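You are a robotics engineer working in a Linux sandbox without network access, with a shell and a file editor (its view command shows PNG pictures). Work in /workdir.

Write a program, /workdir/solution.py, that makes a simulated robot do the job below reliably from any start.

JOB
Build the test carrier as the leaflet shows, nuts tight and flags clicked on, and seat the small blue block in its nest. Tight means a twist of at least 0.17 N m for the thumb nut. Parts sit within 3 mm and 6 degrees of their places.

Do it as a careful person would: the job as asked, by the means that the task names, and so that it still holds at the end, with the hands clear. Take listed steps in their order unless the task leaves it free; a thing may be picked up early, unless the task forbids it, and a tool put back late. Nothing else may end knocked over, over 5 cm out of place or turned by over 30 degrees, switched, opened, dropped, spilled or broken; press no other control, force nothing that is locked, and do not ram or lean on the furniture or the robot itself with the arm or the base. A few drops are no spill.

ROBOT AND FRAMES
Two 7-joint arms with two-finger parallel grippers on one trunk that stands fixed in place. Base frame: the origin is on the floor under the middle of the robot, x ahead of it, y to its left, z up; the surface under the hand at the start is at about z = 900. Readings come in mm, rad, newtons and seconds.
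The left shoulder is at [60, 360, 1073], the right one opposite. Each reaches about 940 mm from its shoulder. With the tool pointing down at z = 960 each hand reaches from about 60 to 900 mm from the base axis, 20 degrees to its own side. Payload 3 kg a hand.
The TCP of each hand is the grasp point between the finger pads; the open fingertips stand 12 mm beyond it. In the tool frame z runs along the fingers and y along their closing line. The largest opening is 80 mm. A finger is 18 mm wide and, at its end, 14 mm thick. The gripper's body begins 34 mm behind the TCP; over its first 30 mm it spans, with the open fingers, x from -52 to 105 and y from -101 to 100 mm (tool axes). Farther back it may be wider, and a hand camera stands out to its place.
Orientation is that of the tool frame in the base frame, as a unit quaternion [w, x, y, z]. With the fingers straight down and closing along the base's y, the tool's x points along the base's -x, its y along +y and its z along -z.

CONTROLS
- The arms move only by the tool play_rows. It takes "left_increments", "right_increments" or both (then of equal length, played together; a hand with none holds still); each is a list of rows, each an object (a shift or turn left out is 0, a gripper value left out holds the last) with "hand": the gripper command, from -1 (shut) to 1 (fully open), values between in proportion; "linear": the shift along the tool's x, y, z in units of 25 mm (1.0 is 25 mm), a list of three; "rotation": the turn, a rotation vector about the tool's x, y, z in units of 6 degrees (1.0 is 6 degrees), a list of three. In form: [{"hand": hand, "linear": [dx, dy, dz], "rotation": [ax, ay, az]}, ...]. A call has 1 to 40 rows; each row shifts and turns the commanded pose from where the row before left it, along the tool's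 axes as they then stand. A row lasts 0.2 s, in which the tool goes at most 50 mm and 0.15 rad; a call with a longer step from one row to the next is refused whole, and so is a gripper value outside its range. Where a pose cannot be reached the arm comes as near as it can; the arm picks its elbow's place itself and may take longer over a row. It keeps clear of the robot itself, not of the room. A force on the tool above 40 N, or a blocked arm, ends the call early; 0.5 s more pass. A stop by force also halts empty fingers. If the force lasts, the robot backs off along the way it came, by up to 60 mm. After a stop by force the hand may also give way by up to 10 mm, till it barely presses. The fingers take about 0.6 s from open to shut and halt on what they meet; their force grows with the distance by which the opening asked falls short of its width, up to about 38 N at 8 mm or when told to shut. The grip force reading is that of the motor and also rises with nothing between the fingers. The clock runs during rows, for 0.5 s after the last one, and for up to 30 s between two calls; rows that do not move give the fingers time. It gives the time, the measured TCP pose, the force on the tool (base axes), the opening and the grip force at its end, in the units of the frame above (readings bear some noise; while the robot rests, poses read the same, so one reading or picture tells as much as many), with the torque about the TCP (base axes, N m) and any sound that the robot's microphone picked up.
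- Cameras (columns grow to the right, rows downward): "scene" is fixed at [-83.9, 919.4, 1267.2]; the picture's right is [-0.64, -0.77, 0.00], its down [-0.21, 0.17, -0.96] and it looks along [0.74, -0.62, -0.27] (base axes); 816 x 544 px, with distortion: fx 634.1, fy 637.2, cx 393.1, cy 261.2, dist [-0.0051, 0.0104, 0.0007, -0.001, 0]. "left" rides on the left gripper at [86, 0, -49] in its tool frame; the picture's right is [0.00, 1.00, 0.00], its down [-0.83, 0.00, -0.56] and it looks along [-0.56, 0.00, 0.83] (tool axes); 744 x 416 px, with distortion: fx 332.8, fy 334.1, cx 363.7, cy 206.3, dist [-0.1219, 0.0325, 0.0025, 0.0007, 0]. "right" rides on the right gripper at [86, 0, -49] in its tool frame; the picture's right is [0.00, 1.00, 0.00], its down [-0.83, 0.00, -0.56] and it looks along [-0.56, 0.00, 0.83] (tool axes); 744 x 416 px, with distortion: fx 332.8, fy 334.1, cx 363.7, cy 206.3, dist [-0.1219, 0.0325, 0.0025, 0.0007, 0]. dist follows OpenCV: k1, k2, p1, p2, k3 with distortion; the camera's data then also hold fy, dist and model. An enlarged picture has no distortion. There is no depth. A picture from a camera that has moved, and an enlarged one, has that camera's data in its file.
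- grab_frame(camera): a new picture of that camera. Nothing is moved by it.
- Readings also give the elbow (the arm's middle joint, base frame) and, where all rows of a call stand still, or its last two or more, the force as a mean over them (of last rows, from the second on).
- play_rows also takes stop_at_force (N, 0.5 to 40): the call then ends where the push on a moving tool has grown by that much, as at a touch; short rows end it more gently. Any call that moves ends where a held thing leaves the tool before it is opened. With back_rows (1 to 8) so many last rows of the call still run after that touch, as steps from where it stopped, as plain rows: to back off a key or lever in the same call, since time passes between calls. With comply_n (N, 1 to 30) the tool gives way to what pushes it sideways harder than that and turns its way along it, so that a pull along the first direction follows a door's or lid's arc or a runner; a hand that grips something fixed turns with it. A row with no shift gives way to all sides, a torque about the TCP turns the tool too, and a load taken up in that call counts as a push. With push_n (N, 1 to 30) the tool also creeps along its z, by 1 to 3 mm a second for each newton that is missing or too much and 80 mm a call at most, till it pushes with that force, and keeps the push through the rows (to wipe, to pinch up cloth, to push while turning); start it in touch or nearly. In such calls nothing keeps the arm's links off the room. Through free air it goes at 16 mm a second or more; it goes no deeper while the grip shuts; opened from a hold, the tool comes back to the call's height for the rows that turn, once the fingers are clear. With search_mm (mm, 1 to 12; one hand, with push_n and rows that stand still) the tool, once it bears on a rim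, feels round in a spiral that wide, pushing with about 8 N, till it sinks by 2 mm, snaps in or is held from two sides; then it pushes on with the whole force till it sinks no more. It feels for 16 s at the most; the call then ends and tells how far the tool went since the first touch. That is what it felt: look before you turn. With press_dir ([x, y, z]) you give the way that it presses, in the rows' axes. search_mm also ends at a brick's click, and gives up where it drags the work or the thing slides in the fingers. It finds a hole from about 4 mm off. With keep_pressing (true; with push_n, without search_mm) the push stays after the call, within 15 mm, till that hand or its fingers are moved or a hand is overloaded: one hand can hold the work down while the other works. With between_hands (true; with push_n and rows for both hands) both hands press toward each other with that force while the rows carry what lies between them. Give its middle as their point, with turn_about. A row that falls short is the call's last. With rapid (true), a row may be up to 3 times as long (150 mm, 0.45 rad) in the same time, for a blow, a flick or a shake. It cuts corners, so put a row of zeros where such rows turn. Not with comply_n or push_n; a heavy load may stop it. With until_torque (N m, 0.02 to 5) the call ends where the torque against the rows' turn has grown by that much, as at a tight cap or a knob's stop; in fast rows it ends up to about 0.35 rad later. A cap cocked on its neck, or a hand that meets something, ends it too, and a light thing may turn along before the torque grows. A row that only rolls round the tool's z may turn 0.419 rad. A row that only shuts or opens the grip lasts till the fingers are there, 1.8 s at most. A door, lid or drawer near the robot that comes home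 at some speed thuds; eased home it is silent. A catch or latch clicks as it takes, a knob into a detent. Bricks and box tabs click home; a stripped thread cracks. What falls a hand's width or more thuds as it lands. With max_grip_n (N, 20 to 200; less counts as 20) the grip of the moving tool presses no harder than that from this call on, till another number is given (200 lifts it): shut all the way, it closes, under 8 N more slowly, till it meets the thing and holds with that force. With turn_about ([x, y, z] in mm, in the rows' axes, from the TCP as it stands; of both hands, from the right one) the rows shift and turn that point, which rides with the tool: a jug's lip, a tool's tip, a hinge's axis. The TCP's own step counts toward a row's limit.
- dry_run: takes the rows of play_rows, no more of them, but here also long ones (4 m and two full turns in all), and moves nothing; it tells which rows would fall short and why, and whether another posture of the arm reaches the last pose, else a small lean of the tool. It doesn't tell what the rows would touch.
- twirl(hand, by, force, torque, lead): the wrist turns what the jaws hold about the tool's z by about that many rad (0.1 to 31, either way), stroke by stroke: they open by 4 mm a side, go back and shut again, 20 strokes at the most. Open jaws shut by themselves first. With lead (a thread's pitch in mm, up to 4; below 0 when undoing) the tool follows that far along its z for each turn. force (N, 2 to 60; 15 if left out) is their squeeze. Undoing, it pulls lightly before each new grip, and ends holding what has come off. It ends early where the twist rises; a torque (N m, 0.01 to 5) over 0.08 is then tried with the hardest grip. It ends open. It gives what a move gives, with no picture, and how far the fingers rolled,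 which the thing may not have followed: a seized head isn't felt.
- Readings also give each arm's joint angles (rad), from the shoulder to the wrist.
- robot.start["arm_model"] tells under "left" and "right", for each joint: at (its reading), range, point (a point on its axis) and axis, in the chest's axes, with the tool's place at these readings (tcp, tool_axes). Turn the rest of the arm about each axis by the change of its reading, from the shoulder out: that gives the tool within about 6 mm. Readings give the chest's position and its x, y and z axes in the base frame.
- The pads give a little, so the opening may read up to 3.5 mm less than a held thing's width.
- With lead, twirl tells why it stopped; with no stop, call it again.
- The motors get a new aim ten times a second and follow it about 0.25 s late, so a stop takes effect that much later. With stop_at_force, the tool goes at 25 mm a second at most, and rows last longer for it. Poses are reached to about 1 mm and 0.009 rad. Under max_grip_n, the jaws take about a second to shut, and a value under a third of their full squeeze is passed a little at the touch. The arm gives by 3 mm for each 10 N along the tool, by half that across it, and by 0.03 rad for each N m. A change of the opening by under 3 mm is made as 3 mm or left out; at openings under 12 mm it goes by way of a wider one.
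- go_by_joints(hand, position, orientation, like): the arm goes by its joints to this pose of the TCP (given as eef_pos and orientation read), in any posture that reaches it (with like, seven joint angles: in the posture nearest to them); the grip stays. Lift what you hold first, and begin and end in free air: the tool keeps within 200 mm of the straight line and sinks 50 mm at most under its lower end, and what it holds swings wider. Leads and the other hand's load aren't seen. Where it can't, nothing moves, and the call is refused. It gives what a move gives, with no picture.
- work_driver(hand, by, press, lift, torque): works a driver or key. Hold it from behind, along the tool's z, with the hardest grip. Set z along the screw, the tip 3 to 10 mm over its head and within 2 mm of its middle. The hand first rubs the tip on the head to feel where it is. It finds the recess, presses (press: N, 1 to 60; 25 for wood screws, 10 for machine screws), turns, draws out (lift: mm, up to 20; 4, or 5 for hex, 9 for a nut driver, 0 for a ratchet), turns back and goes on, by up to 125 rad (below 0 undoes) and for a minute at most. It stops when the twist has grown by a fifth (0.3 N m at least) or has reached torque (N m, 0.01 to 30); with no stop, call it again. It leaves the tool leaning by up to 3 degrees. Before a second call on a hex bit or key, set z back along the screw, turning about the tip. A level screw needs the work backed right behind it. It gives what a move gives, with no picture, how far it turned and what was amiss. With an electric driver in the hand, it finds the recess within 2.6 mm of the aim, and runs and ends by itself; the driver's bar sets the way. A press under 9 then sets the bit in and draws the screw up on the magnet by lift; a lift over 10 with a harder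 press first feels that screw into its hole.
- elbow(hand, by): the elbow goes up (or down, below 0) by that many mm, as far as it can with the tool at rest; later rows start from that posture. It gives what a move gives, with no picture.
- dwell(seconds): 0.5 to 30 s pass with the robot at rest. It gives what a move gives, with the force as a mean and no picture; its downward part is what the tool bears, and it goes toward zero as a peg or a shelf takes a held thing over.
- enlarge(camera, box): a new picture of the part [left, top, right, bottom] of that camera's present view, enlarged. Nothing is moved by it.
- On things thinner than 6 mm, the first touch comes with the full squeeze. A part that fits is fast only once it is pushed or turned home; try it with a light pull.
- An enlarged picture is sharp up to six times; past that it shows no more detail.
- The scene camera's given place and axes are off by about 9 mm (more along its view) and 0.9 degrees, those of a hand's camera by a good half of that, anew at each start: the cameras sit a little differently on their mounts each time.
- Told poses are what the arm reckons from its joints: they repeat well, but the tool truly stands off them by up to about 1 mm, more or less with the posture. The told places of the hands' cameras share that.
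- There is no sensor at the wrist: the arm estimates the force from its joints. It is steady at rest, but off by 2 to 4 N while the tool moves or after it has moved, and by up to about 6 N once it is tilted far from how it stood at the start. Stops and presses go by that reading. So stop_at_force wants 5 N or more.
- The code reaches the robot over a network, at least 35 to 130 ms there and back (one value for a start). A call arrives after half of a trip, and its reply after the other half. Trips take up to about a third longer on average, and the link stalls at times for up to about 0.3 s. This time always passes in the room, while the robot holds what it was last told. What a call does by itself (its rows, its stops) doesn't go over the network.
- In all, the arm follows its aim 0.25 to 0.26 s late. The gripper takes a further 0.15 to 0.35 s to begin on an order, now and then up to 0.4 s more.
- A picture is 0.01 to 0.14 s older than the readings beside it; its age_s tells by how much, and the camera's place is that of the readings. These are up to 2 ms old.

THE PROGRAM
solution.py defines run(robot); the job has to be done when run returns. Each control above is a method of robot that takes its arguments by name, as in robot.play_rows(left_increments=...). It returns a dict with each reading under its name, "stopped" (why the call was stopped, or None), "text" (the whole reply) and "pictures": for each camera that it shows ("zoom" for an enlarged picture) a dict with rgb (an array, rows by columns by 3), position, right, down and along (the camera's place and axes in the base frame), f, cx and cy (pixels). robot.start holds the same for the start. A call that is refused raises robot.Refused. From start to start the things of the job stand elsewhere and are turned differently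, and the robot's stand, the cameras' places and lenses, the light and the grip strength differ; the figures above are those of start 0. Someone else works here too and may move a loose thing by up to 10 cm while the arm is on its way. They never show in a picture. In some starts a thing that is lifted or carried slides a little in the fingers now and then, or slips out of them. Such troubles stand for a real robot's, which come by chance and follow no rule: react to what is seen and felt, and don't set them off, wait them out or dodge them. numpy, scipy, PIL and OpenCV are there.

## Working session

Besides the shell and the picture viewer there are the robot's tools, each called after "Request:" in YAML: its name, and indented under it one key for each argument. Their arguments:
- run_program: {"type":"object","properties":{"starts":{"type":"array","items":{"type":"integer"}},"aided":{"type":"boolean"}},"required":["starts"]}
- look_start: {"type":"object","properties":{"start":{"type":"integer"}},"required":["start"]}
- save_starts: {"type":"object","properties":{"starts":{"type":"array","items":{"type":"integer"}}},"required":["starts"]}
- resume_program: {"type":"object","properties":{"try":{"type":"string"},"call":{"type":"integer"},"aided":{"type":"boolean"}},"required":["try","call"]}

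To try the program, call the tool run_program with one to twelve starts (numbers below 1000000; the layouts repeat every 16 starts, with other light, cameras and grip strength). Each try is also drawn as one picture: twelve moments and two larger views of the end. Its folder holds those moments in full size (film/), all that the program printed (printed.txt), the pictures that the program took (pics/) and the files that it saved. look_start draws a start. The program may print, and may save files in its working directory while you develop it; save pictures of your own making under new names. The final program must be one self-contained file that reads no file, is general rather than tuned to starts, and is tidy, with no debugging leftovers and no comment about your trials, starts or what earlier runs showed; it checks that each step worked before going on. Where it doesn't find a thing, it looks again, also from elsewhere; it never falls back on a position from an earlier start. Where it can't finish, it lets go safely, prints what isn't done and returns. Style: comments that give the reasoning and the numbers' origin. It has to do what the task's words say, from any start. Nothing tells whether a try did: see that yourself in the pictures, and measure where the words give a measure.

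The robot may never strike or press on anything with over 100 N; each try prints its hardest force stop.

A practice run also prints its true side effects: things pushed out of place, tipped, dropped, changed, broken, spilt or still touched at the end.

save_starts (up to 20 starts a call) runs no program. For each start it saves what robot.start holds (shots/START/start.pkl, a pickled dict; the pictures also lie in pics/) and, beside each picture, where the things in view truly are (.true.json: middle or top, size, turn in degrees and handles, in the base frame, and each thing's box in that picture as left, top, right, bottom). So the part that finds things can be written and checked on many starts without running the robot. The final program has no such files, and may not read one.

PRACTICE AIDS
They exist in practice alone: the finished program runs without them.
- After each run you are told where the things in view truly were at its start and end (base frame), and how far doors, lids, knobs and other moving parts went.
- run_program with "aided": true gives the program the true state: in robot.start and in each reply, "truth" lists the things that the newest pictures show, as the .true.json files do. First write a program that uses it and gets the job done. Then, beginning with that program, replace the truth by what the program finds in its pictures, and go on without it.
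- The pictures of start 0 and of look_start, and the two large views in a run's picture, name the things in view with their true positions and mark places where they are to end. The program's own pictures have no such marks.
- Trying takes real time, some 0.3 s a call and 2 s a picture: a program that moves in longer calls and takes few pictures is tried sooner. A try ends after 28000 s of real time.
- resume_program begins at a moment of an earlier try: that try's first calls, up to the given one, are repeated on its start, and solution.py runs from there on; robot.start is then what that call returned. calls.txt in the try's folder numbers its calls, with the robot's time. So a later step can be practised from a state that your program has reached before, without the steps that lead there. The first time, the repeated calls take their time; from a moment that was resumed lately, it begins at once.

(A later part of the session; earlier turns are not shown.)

```bash
cd /workdir; cat src/50_plan.py; cat dev/hook.py
```

```text
# ------------------------------------------------------------------------------------ planning

CARRY = COUNTER + 100      # a carried part's underside: over the bar's cups and the carrier's nuts
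OVER_ALL = COUNTER + 340   # a hand this high clears the leaflet and the bottles
GRASP_PLAY, RELEASE_PLAY = 15, 9   # the fingers open this much wider than the part
AMPLE = 7.0                # room that leaves nothing to wish for
RELAY = 40.0               # the cost of setting a part down to grasp it anew
FLAT_VIEW = -12            # with the tool tilted lower, a part and its seat are seen ever flatter
# How far the tool can tilt close to the counter, till the camera or the plug would touch it.
TILT_RANGES = (-32, 55), (-24, 50), (-16, 45)
TILTS = 0, 12, -12, 24, -24, 36, 45, 55   # those that are tried first


class Grip(NamedTuple):
    """How a part is held: the pads close on its width at height over its underside, with the
    line that lies depth beyond the TCP, at one of the offsets along the part's x. At a pinch
    they may grip spare mm higher, and askew by skew degrees, which turns the part as they close."""
    width: float
    height: float
    depth: float
    spare: float
    offsets: tuple = (0,)
    skew: float = 8


# Parts are held as deep as the fingertips may go when the part is home, so that they can slide a
# little without falling. The puck is held by its nest, off the middle so that the fingers miss its pins.
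GRIPS = {
    BRACKET: Grip(28, 2.5, 5.5, 4.5, (0, 22, -22, 44, -44), 12),
    SPACER: Grip(18, 10.5, 6, 5),
    PUCK: Grip(54.6, 17.5, 5.5, 4, (17, -17)),
    WASHER: Grip(18, 1.5, 5, 4),
    NUT: Grip(25, 20.5, 5.5, 4),
    FLAG: Grip(15, 18.5, 5, 6),
    BLOCK: Grip(45, 39.5, 5, 4, (0, 13, -13), 28),
}


class Seat(NamedTuple):
    """Where a part goes: a pose on its base. It meets its stud, pin or nest at mouth mm over that
    pose, and may be let go at any of the heights in slides, to slide the rest of the way."""
    shape: Shape
    base: Thing
    local: np.ndarray
    mouth: float
    slides: tuple = (0,)

    @property
    def pose(self):
        return self.base.pose @ self.local

    def claim(self, part):
        """Takes a part that has been found in this seat as being there. Only a nut can be lower."""
        off = inverse(self.pose) @ part.pose
        yaw = heading(off[:, 0])
        skew = wrap(yaw, self.shape.period) if self.shape.period else 0
        if part.is_upright() and np.hypot(*off[:2, 3]) < 3 and off[2, 3] < 2.5 and abs(skew) < 6:
            sunk = min(0.0, off[2, 3]) * (self.shape is NUT)
            part.put(self.pose @ shift(z=sunk) @ turn('z', yaw - skew), self.base)


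def tilt_of(held):
    """How far the tool has to tilt for a part that it holds at this pose to stand upright."""
    return heading((-held[2, 2], held[0, 2]))


def effort(arm, tool):
    """What speaks against a pose: a nearly straight arm feels badly, and a long roll takes time."""
    roll = abs(arm.numbers(tool)[3] - arm.numbers(arm.pose)[3])
    return 0.2 * max(0.0, arm.stretch(tool) - 675) + 0.01 * roll


def squeeze(room):
    """What speaks against a pose with so little room."""
    return 2.5 * max(0.0, AMPLE - room) + 10 * max(0.0, -room)


def cheapest(options, *further_costs):
    """Of options (cost, choice), the choice whose cost plus further costs is least, with that sum.
    The further costs are dear to work out, so choices that cannot win are passed over."""
    best, least = None, np.inf
    for total, choice in sorted(options, key=lambda option: option[0]):
        for further_cost in further_costs:
            if total < least:
                total += further_cost(choice)
        if total < least:
            best, least = choice, total
    return best, least


def plan_placing(arm, held, seat, cloud):
    """For a part that sits in the hand at pose held: by how much to turn it about its seat's axis
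    and how far over the seat to let go (None if there is no way), and what that costs."""
    aiming = 0.6 * max(0.0, FLAT_VIEW - tilt_of(held)) ** 2 if seat.mouth else 0.0
    if aiming > 2 * RELAY:
        return None, np.inf
    width, rise = GRIPS[seat.shape].width, CARRY - seat.pose[2, 3]
    tools = {yaw: seat.pose @ turn('z', yaw) @ inverse(held) for yaw in range(0, 360, seat.shape.period or 15)}

    def tightness(choice):
        way = [raised(tools[choice[0]], z) for z in (choice[1], (choice[1] + rise) / 2, rise)]
        room = arm.room(way, width + RELEASE_PLAY, cloud)
        if room > SCANT:
            room = min(room, arm.room(way[:1], width - 1, cloud))
        return squeeze(room) if room > SCANT else np.inf

    costs = {yaw: aiming + effort(arm, raised(tool, rise)) for yaw, tool in tools.items()}
    return cheapest([(costs[yaw] + 0.4 * (slide - seat.slides[0]), (yaw, slide))
                     for yaw in tools for slide in seat.slides], tightness)


def is_alike_all_round(part):
    return not part.shape.period and abs(part.pose[2, 2]) > 0.9


class Grasp:
    """A way to take a part. Its bends say how it departs from the plain grasp from straight above:
    offset along the part, skew, tilt about the closing line, lean across it, a shallower hold,
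    a wider opening, and a step aside on the way up, as from under the leaflet. A part that lies
    close along something can be taken by its ends, at a yaw of 90 or 270, and laid in the open."""
    COSTS = np.array([0.25, 0.8, 0.35, 1.2, 1.5, 0.3, 0.3])   # for each mm or degree of a bend
    STRIDES = np.array([8, 6, 8, 5, 2, 4, 25])                # telling changes of the bends

    def __init__(self, arm, part, yaw, bends):
        self.is_by_ends, length = part.is_lying() and yaw % 180 > 0, part.shape.height
        self.grip = grip = Grip(length, length / 2, 5, 0) if self.is_by_ends else GRIPS[part.shape]
        most = np.array([max(4, *grip.offsets), grip.skew, 60, 14, grip.spare, 80 - GRASP_PLAY - grip.width, 60])
        least = np.array([*-most[:4], 0, -8, -most[6]])
        self.arm, self.part, self.yaw, self.bends = arm, part, yaw, np.clip(bends, least, most)
        offset, skew, tilt, lean, shallow, wider, self.aside = self.bends
        self.opening = grip.width + GRASP_PLAY + wider
        line = part.pose @ turn('z', yaw - 90 * self.is_by_ends) @ shift(offset, 0, grip.height + shallow)
        line = line @ turn('y', heading(line[2, 2::-2]))   # from above, also if the part lies on its side
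        self.pinch = apply(inverse(part.pose), line[:3, 3])
        tool = line @ turn('z', skew + 90 * self.is_by_ends) @ turn('x', lean) @ turn('y', tilt)
        tool = tool @ DOWN @ shift(z=-grip.depth)
        # A thin part that lies on the counter itself is taken with the very tips.
        tips = min(pad.lowest(tool) for pad in fingers(round(self.opening)).solids)
        self.tool = raised(tool, np.clip(COUNTER + 1.2 - tips, 0, max(0.0, FINGERTIP - grip.depth - shallow)))
        self.needs_tips = part.points()[:, 2].max() < COUNTER + 7
        # The way up: first straight, till the fingertips are clear of the part's place.
        step = self.aside * unit(self.tool[:2, 1])
        rise = max(60, CARRY - min(solid.lowest(part.pose) for solid in part.shape.solids))
        stops = [(0, 0), (0, 16)] + [(0.5, 26), (1, 36)] * bool(self.aside)
        self.lifts = [shift(*(share * step), z) for share, z in stops + [(1, 55), (1, rise)]]
        self.way = [lift @ self.tool for lift in self.lifts]
        self.price = np.abs(self.bends) @ self.COSTS + effort(arm, self.way[-1]) + 4 * RELAY * self.is_by_ends
        if is_alike_all_round(part):   # then a skew is only another yaw
            self.price -= abs(skew) * self.COSTS[1]
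        self.room, self.cost = -np.inf, np.inf

    def weigh(self, everything, others, hopeless=-15.0):
        """Works out the room and the cost among all things, and all others than the part."""
        self.room = self.arm.room(self.way, self.opening, everything, hopeless)
        if self.room >= hopeless:
            self.room = min(self.room, self.arm.room(self.way[:1], self.grip.width, others, hopeless))
            for lift in self.lifts[2:4] if self.aside else ():
                self.room = min(self.room, others.gap(self.part.shape.solids, lift @ self.part.pose) - 3)
        self.cost = self.price + squeeze(self.room)
        return self

    def improved(self, clouds, tries, chance):
        """The best grasp that so many small changes at random lead to."""
        best = self
        for _ in range(tries):
            change = chance.normal(size=7) * self.STRIDES * (chance.random(7) < 0.4) * chance.uniform(0.1, 1)
            bends = np.where(chance.random(7) < 0.1, 0, best.bends + change)   # some bends prove needless
            other, hopeless = Grasp(self.arm, self.part, self.yaw, bends), min(best.room, AMPLE) - 4
            if other.price < best.cost and other.weigh(*clouds, hopeless).cost < best.cost and other.room >= hopeless:
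                best = other
        return best


def clouds_for(part, things):
    return Cloud(things, part.pose), Cloud([thing for thing in things if thing is not part], part.pose)


def plan_grasp(arms, part, seat, things, failed=(), thorough=True):
    """The best grasp of a part (None if there is no room for any), and its cost. If it may be, it
    is one that takes the part straight to its seat, or else one that can set it down upright.
    Grasps like those that have failed are shunned."""
    grip, clouds, onward_costs = GRIPS[part.shape], clouds_for(part, things), {}
    at_seat = seat and Cloud([thing for thing in things if thing is not part], seat.pose)

    def onward(grasp):
        kind = grasp.arm, grasp.yaw * (not is_alike_all_round(part)), *grasp.bends[:5].round()
        if kind not in onward_costs:
            held = inverse(grasp.tool) @ part.pose
            relay = RELAY + 2 * abs(tilt_of(held) - np.clip(tilt_of(held), *TILT_RANGES[0]))
            direct = plan_placing(grasp.arm, held, seat, at_seat)[1] if seat and part.pose[2, 2] > 0.7 else np.inf
            onward_costs[kind] = min(direct, relay)
        return onward_costs[kind]

    def handicap(grasp):   # changing arms takes time
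        alike = [other.arm is grasp.arm and np.abs(other.tool - grasp.tool)[:3, :3].max() < 0.4 for other in failed]
        return 4 * (grasp.arm is not arms[0]) + 20 * sum(alike)

    def seeds(lean, wider):
        yaws = range(0, 360, 15 if is_alike_all_round(part) else part.shape.period or 180 - 90 * part.is_lying())
        return [Grasp(arm, part, yaw, (offset, 0, tilt, lean, shallow, wider, 0))
                for arm, yaw, offset, shallow in itertools.product(arms, yaws, grip.offsets, (0, grip.spare - 1))
                for tilt in TILTS]

    def tightness(grasp):
        return squeeze(grasp.room) if grasp.weigh(*clouds).room > SCANT else np.inf

    pool = seeds(0, 0)
    best, cost = cheapest([(grasp.price + handicap(grasp), grasp) for grasp in pool], tightness, onward)
    if thorough and not (best and best.room > AMPLE - 2):
        # Where it is tight, many grasps are bent a little, and the more promising ones further.
        if not best:
            pool += [grasp.weigh(*clouds) for lean in (-10, 10) for grasp in seeds(lean, -7)]
        pool, chance = sorted(pool, key=lambda grasp: grasp.cost + handicap(grasp))[:60], np.random.default_rng(0)
        for count, tries in ((24, 20), (10, 40), (5, 80), (3, 150)):
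            pool.sort(key=lambda grasp: grasp.cost + handicap(grasp) + onward(grasp))
            pool = [grasp.improved(clouds, tries, chance) for grasp in pool[:count]]
        pool = [grasp for grasp in pool + [best] if grasp and grasp.room > SCANT]
        best, cost = cheapest([(grasp.cost + handicap(grasp), grasp) for grasp in pool], onward)
    return best, cost


def ways_to_stand(part):
    """The ways to set down a part that is in a hand: by how many degrees it falls short of
    standing upright, and the pose in the tool frame of the level spot under it and the fingers."""
    tilts = {np.clip(tilt_of(part.local), *limits) for limits in TILT_RANGES}
    for tool in [inverse(part.local)] + [turn('y', tilt) @ DOWN for tilt in tilts]:
        pose = tool @ part.local
        points = apply(pose, part.shape.points)
        foot = min(points[:, 2].min(), *(pad.lowest(tool) - 3 for pad in fingers(0).solids))
        if min(solid.lowest(tool) for solid in HAND) > foot + 2:
            spot = shift(*points[:, :2].mean(0), foot) @ turn('z', heading(pose[:, 0]))
            yield np.degrees(np.arccos(min(1.0, pose[2, 2]))), inverse(tool) @ spot


def regrasp_cost(arms, shape, pose, seat, others):
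    """What speaks against a place from which a part is to be grasped. A plain grasp costs up to 10."""
    there = Thing(shape, pose)
    cost = plan_grasp(arms, there, seat, others + [there], thorough=False)[1] - RELAY * (seat is None)
    return np.clip(cost - 10, 0, 10 * RELAY)


def plan_staging(arms, part, seat, others, places, bounds):
    """Where and how to set down a part that is in a hand, so that it can be grasped well from
    there: the tool's pose, and by how many degrees the part then falls short of standing upright."""
    arm, shape, cloud = part.on, part.shape, Cloud(others)
    obstacles, footprint = KDTree(np.vstack([cloud.points[:2].T, bounds])), shape.points[::len(shape.points) // 60]
    ways, options = list(ways_to_stand(part)), []
    for number, place in enumerate(places):
        spot = shift(*place, COUNTER) @ turn('z', 37 * number)   # each place is tried with another turn
        if (gap := obstacles.query(apply(spot, footprint)[:, :2])[0].min()) > 12:
            cost = 0.3 * max(0, 70 - gap) + 0.02 * apart(spot, part.pose)
            options += [(cost + 2 * short, spot, short, held) for short, held in ways]

    def feasible():
        for cost, spot, short, held in sorted(options, key=lambda option: option[0]):
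            placing, more = plan_placing(arm, held, Seat(shape, Thing(None, spot), np.eye(4), 0), cloud)
            if placing:
                yield cost + more, (spot, spot @ turn('z', placing[0]) @ inverse(held), short)

    best, _ = cheapest(itertools.islice(feasible(), 40), lambda way: regrasp_cost(arms, shape, way[0], seat, others))
    if not best:
        raise Trouble(f'there is no room to set the {shape.name} down')
    return best[1:]


def plan_drag(arms, part, seat, others):
    """How to draw a flat part into the open with the shut fingertips pressed on it: the arm, the
    tool's pose where it touches the part, and the shift. None if there is no way."""
    shape, cloud = part.shape, Cloud(others)
    flat = shift(*part.middle()[:2], COUNTER) @ turn('z', heading(part.pose[:, 0]))
    outline = Solid(flat, shape.solids[0].half + (0, 0, 500), shape.solids[0].is_round)   # as seen from above
    counter, obstacles = cv2.convexHull(cloud.points[:2].T), cloud.points.T[outline.distance(cloud.points.T) < 110]
    presses = []
    for arm, offset, yaw, tilt in itertools.product(arms, GRIPS[shape].offsets, range(0, 360, 30), TILTS):
        tool = shift(*apply(part.pose, (offset, 0, shape.height))) @ turn('z', heading(flat[:, 0]) + yaw)
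        tool = tool @ turn('y', tilt) @ DOWN @ shift(8 * np.sign(tilt), 0, -FINGERTIP)   # the tips' lowest edge
        if arm.room([raised(tool, z) for z in (0, 50, 100)], 2, cloud) > 0:
            presses.append((0.35 * abs(tilt) + 0.25 * abs(offset) + effort(arm, tool), (arm, tool)))

    def tightness(way, press):
        stops = [shift(*(share * way)) @ raised(press[1], z) for share, z in ((0.5, 0), (1, 0), (1, 100))]
        room = press[0].room(stops, 2, cloud)
        return squeeze(room) if room > 0 else np.inf

    def feasible():
        for distance, angle in itertools.product((40, 60, 80, 100), range(0, 360, 15)):
            way = distance * (flat @ turn('z', angle))[:3, 0]
            gaps = [outline.distance(obstacles - way * share).min(initial=15) for share in np.linspace(0, 1, 11)]
            # It may rub along what it touches now, but must not run into anything or leave the counter.
            is_free = np.all(gaps >= np.minimum(np.maximum.accumulate(gaps), 3) - 1) and gaps[-1] > -1.5
            if is_free and cv2.pointPolygonTest(counter, (flat[:3, 3] + way)[:2], False) > 0:
                press, cost = cheapest(presses, functools.partial(tightness, way))
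                if press:
                    yield cost + 0.2 * distance - gaps[-1], (*press, shift(*way))

    return cheapest(feasible(), lambda drag: regrasp_cost(arms, shape, drag[2] @ flat, seat, others))[0]


def routes(arm, start, goal):
    """Ways between two poses, the shortest first: straight, higher up, or by a place nearer the
    robot, where the hand does its turning."""
    first, last = arm.numbers(start), arm.numbers(goal)
    ways = [[goal]]
    for z in (max(first[2], last[2]), CARRY + 90, OVER_ALL):
        up, over = raised(start, z - first[2]), raised(goal, z - last[2])
        ways.append([up, over, goal])
        for x, y in itertools.product((600, 480, 360), (-150, 0, 150, 300)):
            turning = [arm.pose_of(np.r_[x, y * arm.outward, z, ends[3:]]) for ends in (first, last)]
            ways += [turning + [goal], turning + [over, goal], [up] + turning + [goal]]
    return sorted(ways, key=lambda way: sum(np.linalg.norm((b - a)[:3, 3]) for a, b in zip([start] + way, way)))


def plan_route(arm, goal, things):
    """Poses that lead to the goal clear of everything, or None if there is no way. Out of a
    corner, the hand first goes back the way it came."""
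    cloud = Cloud([thing for thing in things if thing.on is not arm])
    loads = [thing for thing in things if thing.on is arm]
    opening = arm.opening if loads else 80

    def room(tool):
        gaps = [cloud.gap(load.shape.solids, tool @ load.local) for load in loads]
        return min([arm.room([tool], opening, cloud, -np.inf)] + gaps)

    # Near its ends a route cannot have much more room than they have.
    ends = [(end[:3, 3], room(end) - 2) for end in (arm.pose, goal)]

    def is_clear(way, wanted):
        return all(room(pose) >= min(wanted, *(least + 0.05 * np.linalg.norm(pose[:3, 3] - place) for place, least in ends))
                   for a, b in itertools.pairwise(way) for pose in arm.between(a, b, 15, 8))

    for retreat, wanted in itertools.product(([arm.pose], [arm.pose] + arm.way_back), (12, 4)):
        if is_clear(retreat, wanted):
            for route in routes(arm, retreat[-1], goal):
                if is_clear(retreat[-1:] + route, wanted):
                    return retreat[1:] + route
    return None


def plan_look(arm, point, height, slant, things, avoid=()):
    """A tool pose at this height from which the camera looks at the point, about so many degrees
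    off the vertical and not from the side of any of the poses to avoid; None if there is none."""
    options = []
    for yaw, tilt in itertools.product(range(0, 360, 15), (20, 10, 0, -10, -20)):
        tool = shift(z=height) @ turn('z', yaw) @ turn('y', tilt) @ DOWN
        eye = tool @ arm.camera.local
        spot = eye[:3, 3] + eye[:3, 2] * (point[2] - eye[2, 3]) / eye[2, 2]
        tool = shift(*(point - spot)) @ tool
        if all(tool[:3, 1] @ other[:3, 1] < 0.5 for other in avoid):
            options.append((0.2 * abs(CAMERA_SLANT - tilt - slant) + effort(arm, tool), tool))
    cloud = Cloud(things)
    return cheapest(options, lambda tool: 0.0 if arm.room([tool], 80, cloud) > 12 else np.inf)[0]


# ======================================================================= DEV HOOK (not in the final program)
import time as _time, pickle as _pickle, os as _os, traceback as _tb
np.set_printoptions(precision=2, suppress=True, linewidth=200)
class _D: quiet=False; job=None; n=0; shots=[]; truth=None; calls=0; t0=_time.time(); log=None; fits=[]; robot=None
def _log(*a):
    if _D.log is None: _D.log=open('log.txt','w')
    print(*a,file=_D.log,flush=True)
def _desc(T): return np.r_[T[:3,3],Rotation.from_matrix(T[:3,:3]).as_euler('ZYX',degrees=True)].round(1)
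def _delta(T): return np.r_[T[:3,3],np.degrees(Rotation.from_matrix(T[:3,:3]).as_rotvec())].round(2)
_call0=Arm.call
def _call(self,control,**k):
    t=_time.time(); _D.calls+=1; h=self.side
    try: r=_call0(self,control,**k)
    except Trouble as e:
        _log('  #%d %s %s RAISED %s'%(_D.calls,h[0],control,e),self.numbers(self.pose).round(1),'w',self.opening,self.readings.get('stopped')); raise
    if control=='enlarge': _D.reply=r; return r
    rows=k.get(h+'_increments',[]); hand=[x['hand'] for x in rows if 'hand' in x]
    extra=[l for l in r['text'].split('\n') if not l.startswith(('clock','left_','right_','chest','left joints','right joints','stops so far','truth')) and l.strip()]
    _log('  #%d t%.0f %s %s n%d%s%s'%(_D.calls,r['clock'],h[0],control[:5],len(rows),' hand%.0f'%((hand[0]+1)*40) if hand else '',' stop%g'%k['stop_at_force'] if 'stop_at_force' in k else ''),self.numbers(self.pose).round(1),'F',r[h+'_ft_force'],'w',r[h+'_width'],'J',np.round(r[h+'_joint angles'],1)[:3].tolist(),'sw %.0f'%np.linalg.norm(self.links(self.pose)[1][1]-r[h+'_elbow']),'(%.0fs)'%(_time.time()-t),' | '.join(extra)[:300])
    return r
Arm.call=_call
_NAMES={'jig':'belt jig','bracket':'belt bracket','puck':'carrier puck','spacer':'spacer','washer':'washer','block':'small block','thumb nut':'thumb nut','flag':'sensor flag'}
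_look0=Arm.look
def _look(self):
    v=_look0(self); r=_D.reply; p=r['pictures']['zoom']
    v.rgb=p['rgb']; v.n=_D.n; _D.n+=1; v.truth=r.get('truth')
    state=[(t.shape.name,t.pose.copy(),t.on is self) for t in _D.job.things]
    _pickle.dump(dict(pic={k:p[k] for k in('rgb','f','cx','cy')},tool=self.pose,mount=self.camera.local.copy(),opening=self.opening,side=self.side,truth=v.truth,things=state),open('view%03d.pkl'%v.n,'wb'))
    _log('  #%d look %d'%(_D.calls,v.n),self.side,*[l for l in r['text'].split('\n') if 'heard' in l])
    return v
Arm.look=_look
def _err(view,thing):
    c=[t for t in (view.truth or []) if t['name']==_NAMES.get(thing.shape.name)]
    if not c: return ''
    mid=apply(thing.pose,(0,0,thing.shape.height/2)); t=min(c,key=lambda t:np.linalg.norm(t['centre']-mid))
    return 'ERR %s yaw %.1f truetilt %s'%((mid-t['centre']).round(1),wrap(heading(thing.pose[:,0])-t['yaw'],thing.shape.period or 1e-6),t.get('tilt'))
def _draw(view,things,others):
    im=cv2.resize((255*(view.rgb[...,::-1]/255.)**0.7).astype(np.uint8),None,fx=2,fy=2,interpolation=cv2.INTER_CUBIC)
    for t in things:
        P=view.visible_edges(t,others)[0] if t.shape.name!='fingers' else apply(t.pose,t.shape.edges[:,:3])
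        if len(P):
            for u in view.project(P)[0]: cv2.circle(im,(int((u[0]+.5)*32-8),int((u[1]+.5)*32-8)),14,(0,255,0),-1,cv2.LINE_AA,4)
    cv2.imwrite('o%03d.jpg'%view.n,im)
_fit0=fit
def fit(sightings,freedom,reaches,others=()):
    m=_fit0(sightings,freedom,reaches,others)
    if not _D.quiet and 0<len(sightings)<=3 and hasattr(sightings[0][0],'n'):
        v=sightings[0][0]
        _log('     fit v%d %.2f'%(v.n,m),*['%s %s %s;'%(t.shape.name,_desc(t.pose),_err(v,t)) for t in dict.fromkeys(t for _,t in sightings) if t.shape.name!='fingers'])
        v.drawn=getattr(v,'drawn',set())|{t for _,t in sightings}; _draw(v,v.drawn,others)
    return m
def _wrap(owner,name,after=None):
    f=getattr(owner,name)
    def g(self,*a,**k):
        _log('>',name,*[x.shape.name for x in a if hasattr(x,'shape') and isinstance(x.shape,Shape)][:1],'[%.0f real, %.0f cpu]'%(_time.time()-_D.t0,_time.process_time()))
        r=f(self,*a,**k)
        if after: after(self,r,*a)
        return r
    setattr(owner,name,g)
def _after_survey(job,r):
    for t in job.things: _log('    thing',t.shape.name,_desc(t.pose)[:4])
def _after_cal(job,r,views): _log('    cal %.2f'%r,_desc(job.jig.pose)[:4],*[(a.side,_delta(inverse(nominal_mount())@a.camera.local)) for a in job.arms])
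def _after_grasp(job,g,*a): _log('    grasp',g.arm.side,'yaw',g.yaw,'bends',g.bends.round(1),'room %.1f cost %.1f'%(g.room,g.cost))
def _after_reloc(job,r,part,*a): _log('    found',part.shape.name,_desc(part.pose),'truth',[(t['centre'],t['yaw'],t.get('tilt')) for t in (_D.reply.get('truth') or []) if t['name']==_NAMES.get(part.shape.name)])
_fh0=Job.find_hold
def _fh(self,view,part,guesses=()):
    exp=part.local; _D.quiet=True; m=_fh0(self,view,part,guesses); _D.quiet=False; L=shift(z=GRIPS[part.shape].depth)
    _log('    hold v%d %.2f'%(view.n,m),'moved',_delta(inverse(L)@part.local@inverse(exp)@L),_desc(part.pose),_err(view,part)); view.drawn=getattr(view,'drawn',set())|{part}; _draw(view,view.drawn,self.things)
    return m
Job.find_hold=_fh
def _quiet(owner,name):
    f=getattr(owner,name)
    def g(self,*a,**k):
        q=_D.quiet; _D.quiet=True
        try: return f(self,*a,**k)
        finally: _D.quiet=q
    setattr(owner,name,g)
_quiet(Overhead,'find')
_re0=Job.recheck
def _re(self,views,place,*a):
    q=_D.quiet; _D.quiet=True; before={t:t.pose for t in self.things}; r=_re0(self,views,place,*a); _D.quiet=q
    near=[t for t in self.things if t.on is None and apart(t.pose,place)<130+t.shape.radius]
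    _log('    recheck v%d'%views[0].n,*['%s %s;'%(t.shape.name,'MISSING' if t in r else '%.1f'%apart(t.pose,before[t])) for t in near],*[_err(views[0],t) for t in near if apart(t.pose,place)<6]); _draw(views[0],near,self.things)
    return r
Job.recheck=_re
for _n,_a in dict(survey=_after_survey,calibrate=_after_cal,search=None,relocate=_after_reloc,relocate_jig=None,drag=None,click_on=None,choose_grasp=_after_grasp,pick=None,place=None,set_aside=None,inspect=None,tighten=None,ease_past=None).items(): _wrap(Job,_n,_a)
_init0=Job.__init__
def _init(self,robot): _init0(self,robot); _D.job=self
Job.__init__=_init
_print0=print
def print(*a,**k):
    _print0(*a,**k)
    if 'file' not in k: _log('!!!',*a)
_run0=run
def run(robot):
    try: _run0(robot)
    except Exception: print(_tb.format_exc())
    _log('END [%.0f real, %.0f cpu]'%(_time.time()-_D.t0,_time.process_time()))
```

```bash
cd /workdir; ls runs | tail -15; cat dev/lg.sh; cut -c1-230 runs/029_start1020/log.txt | head -120
```

```text
026_start87
027_start86
028_start76
029_start1008
029_start1009
029_start1010
029_start1011
029_start1013
029_start1014
029_start1017
029_start1018
029_start1020
029_start1021
029_start1022
029_start1023
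#!/bin/sh
# lg.sh RUN from-pattern to-pattern
awk -v a="$2" -v b="$3" 'index($0,a){p=1} p{print} p&&b!=""&&index($0,b){exit}' runs/$1/log.txt | sed 's/stopped in row \([0-9]*\) ([a-z]* hand): the force on the tool changed by as much.*/STOP(force) row \1/; s/play_ //; s/  */ /g; s/\[ /[/g; s/ truetilt/ tt/g' | cut -c1-${W:-200}
> survey [0 real, 1 cpu]
  #1 t2 l play_ n5 [ 478.1  252.1 1240.2   59.5    0.1    0.1] F [-1.2, -0.4, 0.3] w 80.0 J [0.1, -0.4, 0.1] sw 18 (1s) 
  #2 t3 r play_ n5 [ 536.4 -184.6 1240.   -65.2    0.1    0. ] F [-1.1, -1.9, -1.0] w 80.0 J [0.2, -0.2, 0.1] sw 5 (1s) 
  #3 t6 r play_ n12 hand80 [ 340.1 -520.1 1249.8  -15.4    0.1   -0. ] F [0.0, -0.5, -2.0] w 80.0 J [0.0, -0.8, -0.3] sw 109 (2s) 
  #4 t8 l play_ n4 hand80 [ 449.7  269.7 1239.6   58.2   12.     0. ] F [-1.3, -0.4, -0.5] w 80.0 J [0.1, -0.4, 0.1] sw 11 (2s) 
  #5 look 0 left
  #6 t10 l play_ n6 hand80 [ 449.9  109.7 1240.1   77.6   12.    -0.1] F [-0.9, -0.4, -2.7] w 80.0 J [0.2, -0.2, 0.3] sw 17 (1s) 
  #7 look 1 left
  #8 t12 l play_ n7 hand80 [ 620.8  111.  1220.5   68.9    6.1    0.1] F [-0.7, 0.3, 0.0] w 80.0 J [0.2, 0.3, 0.3] sw 13 (2s) 
  #9 look 2 left
  #10 t14 l play_ n6 hand80 [ 619.3  269.8 1220.5   54.2    6.1    0.1] F [-1.7, -2.2, -1.1] w 80.0 J [0.0, 0.1, 0.2] sw 3 (1s) 
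  #11 look 3 left
> calibrate [24 real, 3 cpu]
    cal 1.00 [576.9  80.8 898.3  86.8] ('left', array([ 0.21,  1.15,  6.71, -0.37, -0.43, -0.52])) ('right', array([0., 0., 0., 0., 0., 0.]))
  #12 t20 l play_ n12 hand80 [ 339.8  519.4 1247.4   15.1   -0.2   -0.3] F [-0.3, -1.7, -1.3] w 80.0 J [-0.2, -0.7, -0.2] sw 64 (3s) 
  #13 t22 r play_ n10 hand80 [ 449.7 -250.4 1240.4  -60.6   12.     0. ] F [0.0, -0.7, 0.2] w 80.0 J [0.2, -0.3, 0.1] sw 6 (3s) 
  #14 look 4 right
  #15 t25 r play_ n7 hand80 [ 450.5  -90.2 1239.9  -79.6   11.9   -0.1] F [0.6, 0.3, 0.0] w 80.0 J [0.3, -0.2, 0.2] sw 11 (1s) 
  #16 look 5 right
  #17 t27 r play_ n7 hand80 [ 619.8  -89.7 1220.5  -71.     5.8    0.3] F [-1.4, 0.4, -0.7] w 80.0 J [0.3, 0.3, 0.2] sw 11 (1s) 
  #18 look 6 right
  #19 t29 r play_ n7 hand80 [ 620.7 -250.6 1220.5  -55.7    6.1   -0.1] F [-1.4, -0.1, 0.0] w 80.0 J [0.1, 0.1, 0.1] sw 2 (1s) 
  #20 look 7 right
> calibrate [40 real, 4 cpu]
    cal 1.00 [576.7  80.4 898.6  86.7] ('right', array([-5.69, -1.  ,  1.66,  0.02,  0.29,  0.68])) ('left', array([ 0.34,  1.18,  6.69, -0.35, -0.52, -0.53]))
  #21 t36 r play_ n12 hand80 [ 600.7   78.8 1019.2  -99.2   19.9    0. ] F [-0.6, 0.4, 0.2] w 80.0 J [0.4, 0.7, 0.3] sw 20 (4s) 
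  #22 look 8 right
> calibrate [56 real, 8 cpu]
     fit v8 1.00 jig [575.8  79.5 899.6  86.7   0.   -0. ] ERR [-0.2 -0.5  0.1] yaw -0.3 truetilt 0;
    cal 1.00 [575.8  79.5 899.6  86.7] ('right', array([-5.81, -1.08,  1.66,  0.  ,  0.36,  0.75])) ('left', array([ 0.34,  1.18,  6.69, -0.35, -0.52, -0.53]))
  #23 t41 r play_ n20 hand80 [ 339.6 -519.8 1251.1  -15.3   -0.1   -0.2] F [-0.2, -1.5, -0.6] w 80.0 J [-0.1, -0.8, -0.3] sw 93 (4s) 
  #24 t45 l play_ n17 hand80 [ 588.1   65.6 1018.4   14.5   20.3    0.2] F [0.8, -0.1, -0.1] w 80.0 J [0.3, 0.4, 0.3] sw 28 (3s) 
  #25 look 9 left
> calibrate [66 real, 8 cpu]
     fit v9 1.00 jig [575.8  80.8 899.1  86.6   0.   -0. ] ERR [-0.2  0.8 -0.4] yaw -0.4 truetilt 0;
    cal 1.00 [575.8  80.8 899.1  86.6] ('left', array([ 0.4 ,  1.39,  6.66, -0.23, -0.51, -0.44])) ('right', array([-5.81, -1.08,  1.66,  0.  ,  0.36,  0.75]))
    thing jig [575.8  80.8 899.1  86.6]
    thing leaflet [585.2 515.8 900.  -86.7]
    thing bottles [585.2 515.8 900.    0. ]
    thing cup [760.4 101.9 900.    0. ]
    thing cup [749.7 221.3 900.    0. ]
    thing spirit measure [759.7 330.3 900.    0. ]
    thing bracket [545.4 222.8 913.  151.3]
    thing bracket rest [545.4 222.8 900.  151.3]
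    thing puck [748.9 -35.7 900.  164.9]
    thing block [ 573.6 -163.7  900.    15.9]
    thing thumb nut [ 686.4 -255.   900.    -0. ]
    thing thumb nut [ 821.  -206.6  900.    -0. ]
    thing flag [624.  -38.2 900.    0. ]
    thing flag [ 603.2 -104.8  900.     0. ]
    thing washer rail [481.6 123.4 900.   90.8]
    thing washer [481.3 150.4 913.   90.8]
    thing washer [482.   96.4 913.   90.8]
    thing spacer [464.4 -33.4 900.    0. ]
    thing spacer [663.3 121.6 900.    0. ]
> pick bracket [87 real, 20 cpu]
> choose_grasp bracket [87 real, 20 cpu]
    grasp left yaw 180 bends [40.9 -0.2  0.8  0.   0.   0.  -9. ] room 7.0 cost 13.6
  #26 t66 l play_ n8 hand43 [ 577.3  195.6 1007.8   33.7    0.7   -0.3] F [0.9, 0.0, -0.8] w 42.9 J [0.1, 0.1, 0.2] sw 3 (10s) 
  #27 look 10 left
    recheck v10 jig 0.3; leaflet 0.6; bracket 0.5; bracket rest 0.0; washer rail 1.8; washer 1.3; ERR [-0.1  0.8  0.5] yaw 0.2 truetilt 0 
  #28 t68 l play_ n3 hand43 [ 577.4  195.4 1007.6   33.7    0.9   -0.2] F [0.9, 0.0, -0.7] w 42.9 J [0.1, 0.1, 0.2] sw 3 (1s) 
  #29 t72 l play_ n17 stop10 [581.9 203.5 937.6  32.7   0.9  -0.3] F [-0.2, -1.8, -0.6] w 42.9 J [0.1, 0.2, 0.2] sw 9 (3s) 
  #30 look 11 left
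     fit v11 1.00 bracket [544.9 222.8 912.  151.4  -0.   -0. ] ERR [-0.1  0.8 -0.5] yaw 0.4 truetilt 0;
  #31 t73 l play_ n3 [581.2 202.7 936.9  32.8   0.8   0.2] F [0.2, -1.6, -1.1] w 42.9 J [0.1, 0.2, 0.2] sw 8 (1s) 
  #32 t74 l play_ n4 stop10 [580.8 202.6 921.   32.9   0.8   0.3] F [0.6, -2.9, -0.3] w 42.9 J [0.1, 0.2, 0.2] sw 10 (1s) 
  #33 t76 l play_ n1 hand0 [581.  202.5 920.7  32.9   0.8   0.2] F [0.6, -3.2, -0.4] w 27.4 J [0.1, 0.2, 0.2] sw 10 (2s) 
  #34 t81 l play_ n21 stop15 [ 576.2  194.7 1007.7   33.8    0.7    0.3] F [0.8, -1.9, -3.2] w 27.4 J [0.1, 0.1, 0.2] sw 3 (6s) 
  #35 look 12 left
    hold v12 1.00 moved [0.13 0.04 0.74 0.06 0.22 0.04] [540.3 214.7 999.  151.   -0.1  -0.2] ERR [ 0.3  0.7 -0.5] yaw -0.0 truetilt 0
> place bracket [139 real, 27 cpu]
  #36 t84 l play_ n12 [ 573.6   39.3 1008.7  -16.1    0.6    0.1] F [-0.2, -1.5, -1.4] w 27.4 J [0.2, 0.2, 0.3] sw 23 (3s) 
  #37 look 13 left
     fit v13 0.00 jig [575.5  80.6 900.   86.6   0.   -0. ] ERR [-0.5  0.6  0.5] yaw -0.4 truetilt 0;
!!! Setback: the jig is not where it was.
> relocate_jig [143 real, 27 cpu]
> search [143 real, 27 cpu]
  #38 t86 l play_ n5 [ 577.8   90.4 1109.8  -17.9   20.    -0.2] F [-0.1, -1.4, -1.5] w 27.4 J [0.3, 0.2, 0.3] sw 20 (2s) 
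  #39 look 14 left
  #40 t91 l play_ n22 [ 567.4   75.5 1110.4  119.    19.9   -0. ] F [-0.4, -1.9, -2.5] w 27.4 J [0.3, 0.2, 0.1] sw 1 (6s) 
  #41 look 15 left
  #42 t99 l play_ n35 [ 584.3   79.2 1109.6 -106.1   20.1    0.4] F [0.9, -1.7, -2.3] w 27.4 J [0.2, -0.0, 0.3] sw 1 (13s) 
  #43 look 16 left
    recheck v14 bracket rest MISSING; flag 1.5; washer rail 1.0; washer 0.6; washer 0.8; spacer MISSING;
  #44 t108 l play_ n14 [ 598.1  154.5 1040.5  -39.2   -9.9   -0.1] F [-0.4, -2.1, -2.4] w 27.4 J [0.1, 0.1, 0.2] sw 4 (15s) 
  #45 look 17 left
  #46 t112 l play_ n14 [ 567.    79.6 1040.1 -105.9   20.     0. ] F [0.8, -1.9, -2.4] w 27.4 J [0.2, 0.0, 0.3] sw 4 (6s) 
  #47 look 18 left
  #48 t117 l play_ n22 [ 565.3   93.7 1039.7   27.3   10.    -0.1] F [-0.9, -0.7, -3.1] w 27.4 J [0.3, 0.2, 0.2] sw 13 (10s) 
  #49 look 19 left
    recheck v17 bracket rest 0.1; flag 1.0; washer rail MISSING; washer 0.3; washer 0.5; spacer MISSING;
  #50 t123 l play_ n7 [ 473.8  207.5 1110.3   20.5   20.2    0.1] F [-0.2, -2.1, -0.6] w 27.4 J [0.2, -0.1, 0.2] sw 7 (9s) 
  #51 look 20 left
  #52 t128 l play_ n18 [ 523.5  222.7 1109.9  -88.4   10.     0.5] F [0.6, -0.6, -1.8] w 27.4 J [0.4, -0.3, -0.1] sw 5 (7s) 
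  #53 look 21 left
  #54 t134 l play_ n28 [ 470.   197.  1110.3   96.6   19.7    0.3] F [0.5, -0.9, -0.5] w 27.4 J [0.1, -0.2, 0.1] sw 10 (12s) 
  #55 look 22 left
    recheck v20 leaflet 1.3; bracket rest MISSING; washer rail MISSING; washer MISSING; washer 0.7;
  #56 t144 l play_ n6 [ 566.5   78.4 1109.2  104.5   20.3    0.3] F [0.2, -0.8, -2.4] w 27.4 J [0.2, 0.2, 0.2] sw 6 (14s) 
  #57 look 23 left
  #58 t152 l play_ n35 [ 583.7   76.2 1110.3 -121.5   20.3    0. ] F [0.2, -2.4, -1.5] w 27.4 J [0.1, -0.0, 0.4] sw 4 (14s) 
  #59 look 24 left
  #60 t157 l play_ n22 [ 572.6   90.3 1110.3   12.1   20.1   -0. ] F [0.9, -0.4, -2.9] w 27.4 J [0.2, 0.3, 0.4] sw 25 (8s) 
  #61 look 25 left
    recheck v23 bracket rest 0.6; flag 0.9; washer rail MISSING; washer 1.2; washer MISSING; spacer MISSING;
  #62 t167 l play_ n6 [ 479.5  -30.2 1109.8   13.6   19.9    0.1] F [0.3, -0.1, -2.1] w 27.4 J [0.4, 0.3, 0.5] sw 31 (12s) 
  #63 look 26 left
  #64 t171 l play_ n18 [ 528.8  -42.1 1110.6  -94.4   10.     0.1] F [-2.3, 0.3, -4.9] w 27.4 J [0.2, 0.1, 0.6] sw 21 (5s) 
  #65 look 27 left
  #66 t177 l play_ n28 [ 470.5  -38.5 1109.2   89.    20.1   -0. ] F [-1.8, 0.3, -2.2] w 27.4 J [0.4, 0.2, 0.3] sw 13 (6s) 
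  #67 look 28 left
    recheck v26 block 1.0; washer rail MISSING; washer MISSING; spacer MISSING;
  #68 t187 l play_ n6 [ 566.2   81.3 1110.3   88.7   19.9    0.3] F [0.6, -1.1, -3.1] w 27.4 J [0.3, 0.2, 0.2] sw 7 (9s) 
  #69 look 29 left
  #70 t195 l play_ n35 [ 583.4   72.8 1110.7 -135.9   20.3    0.1] F [0.1, -1.0, -1.8] w 27.4 J [0.2, -0.0, 0.3] sw 5 (8s) 
  #71 look 30 left
  #72 t200 l play_ n22 [ 575.6   92.2 1109.4   -3.1   20.1   -0.2] F [0.5, -1.3, -2.2] w 27.4 J [0.2, 0.3, 0.4] sw 28 (5s) 
  #73 look 31 left
    recheck v29 bracket rest 0.7; flag 0.4; washer rail MISSING; washer MISSING; washer MISSING; spacer MISSING;
```

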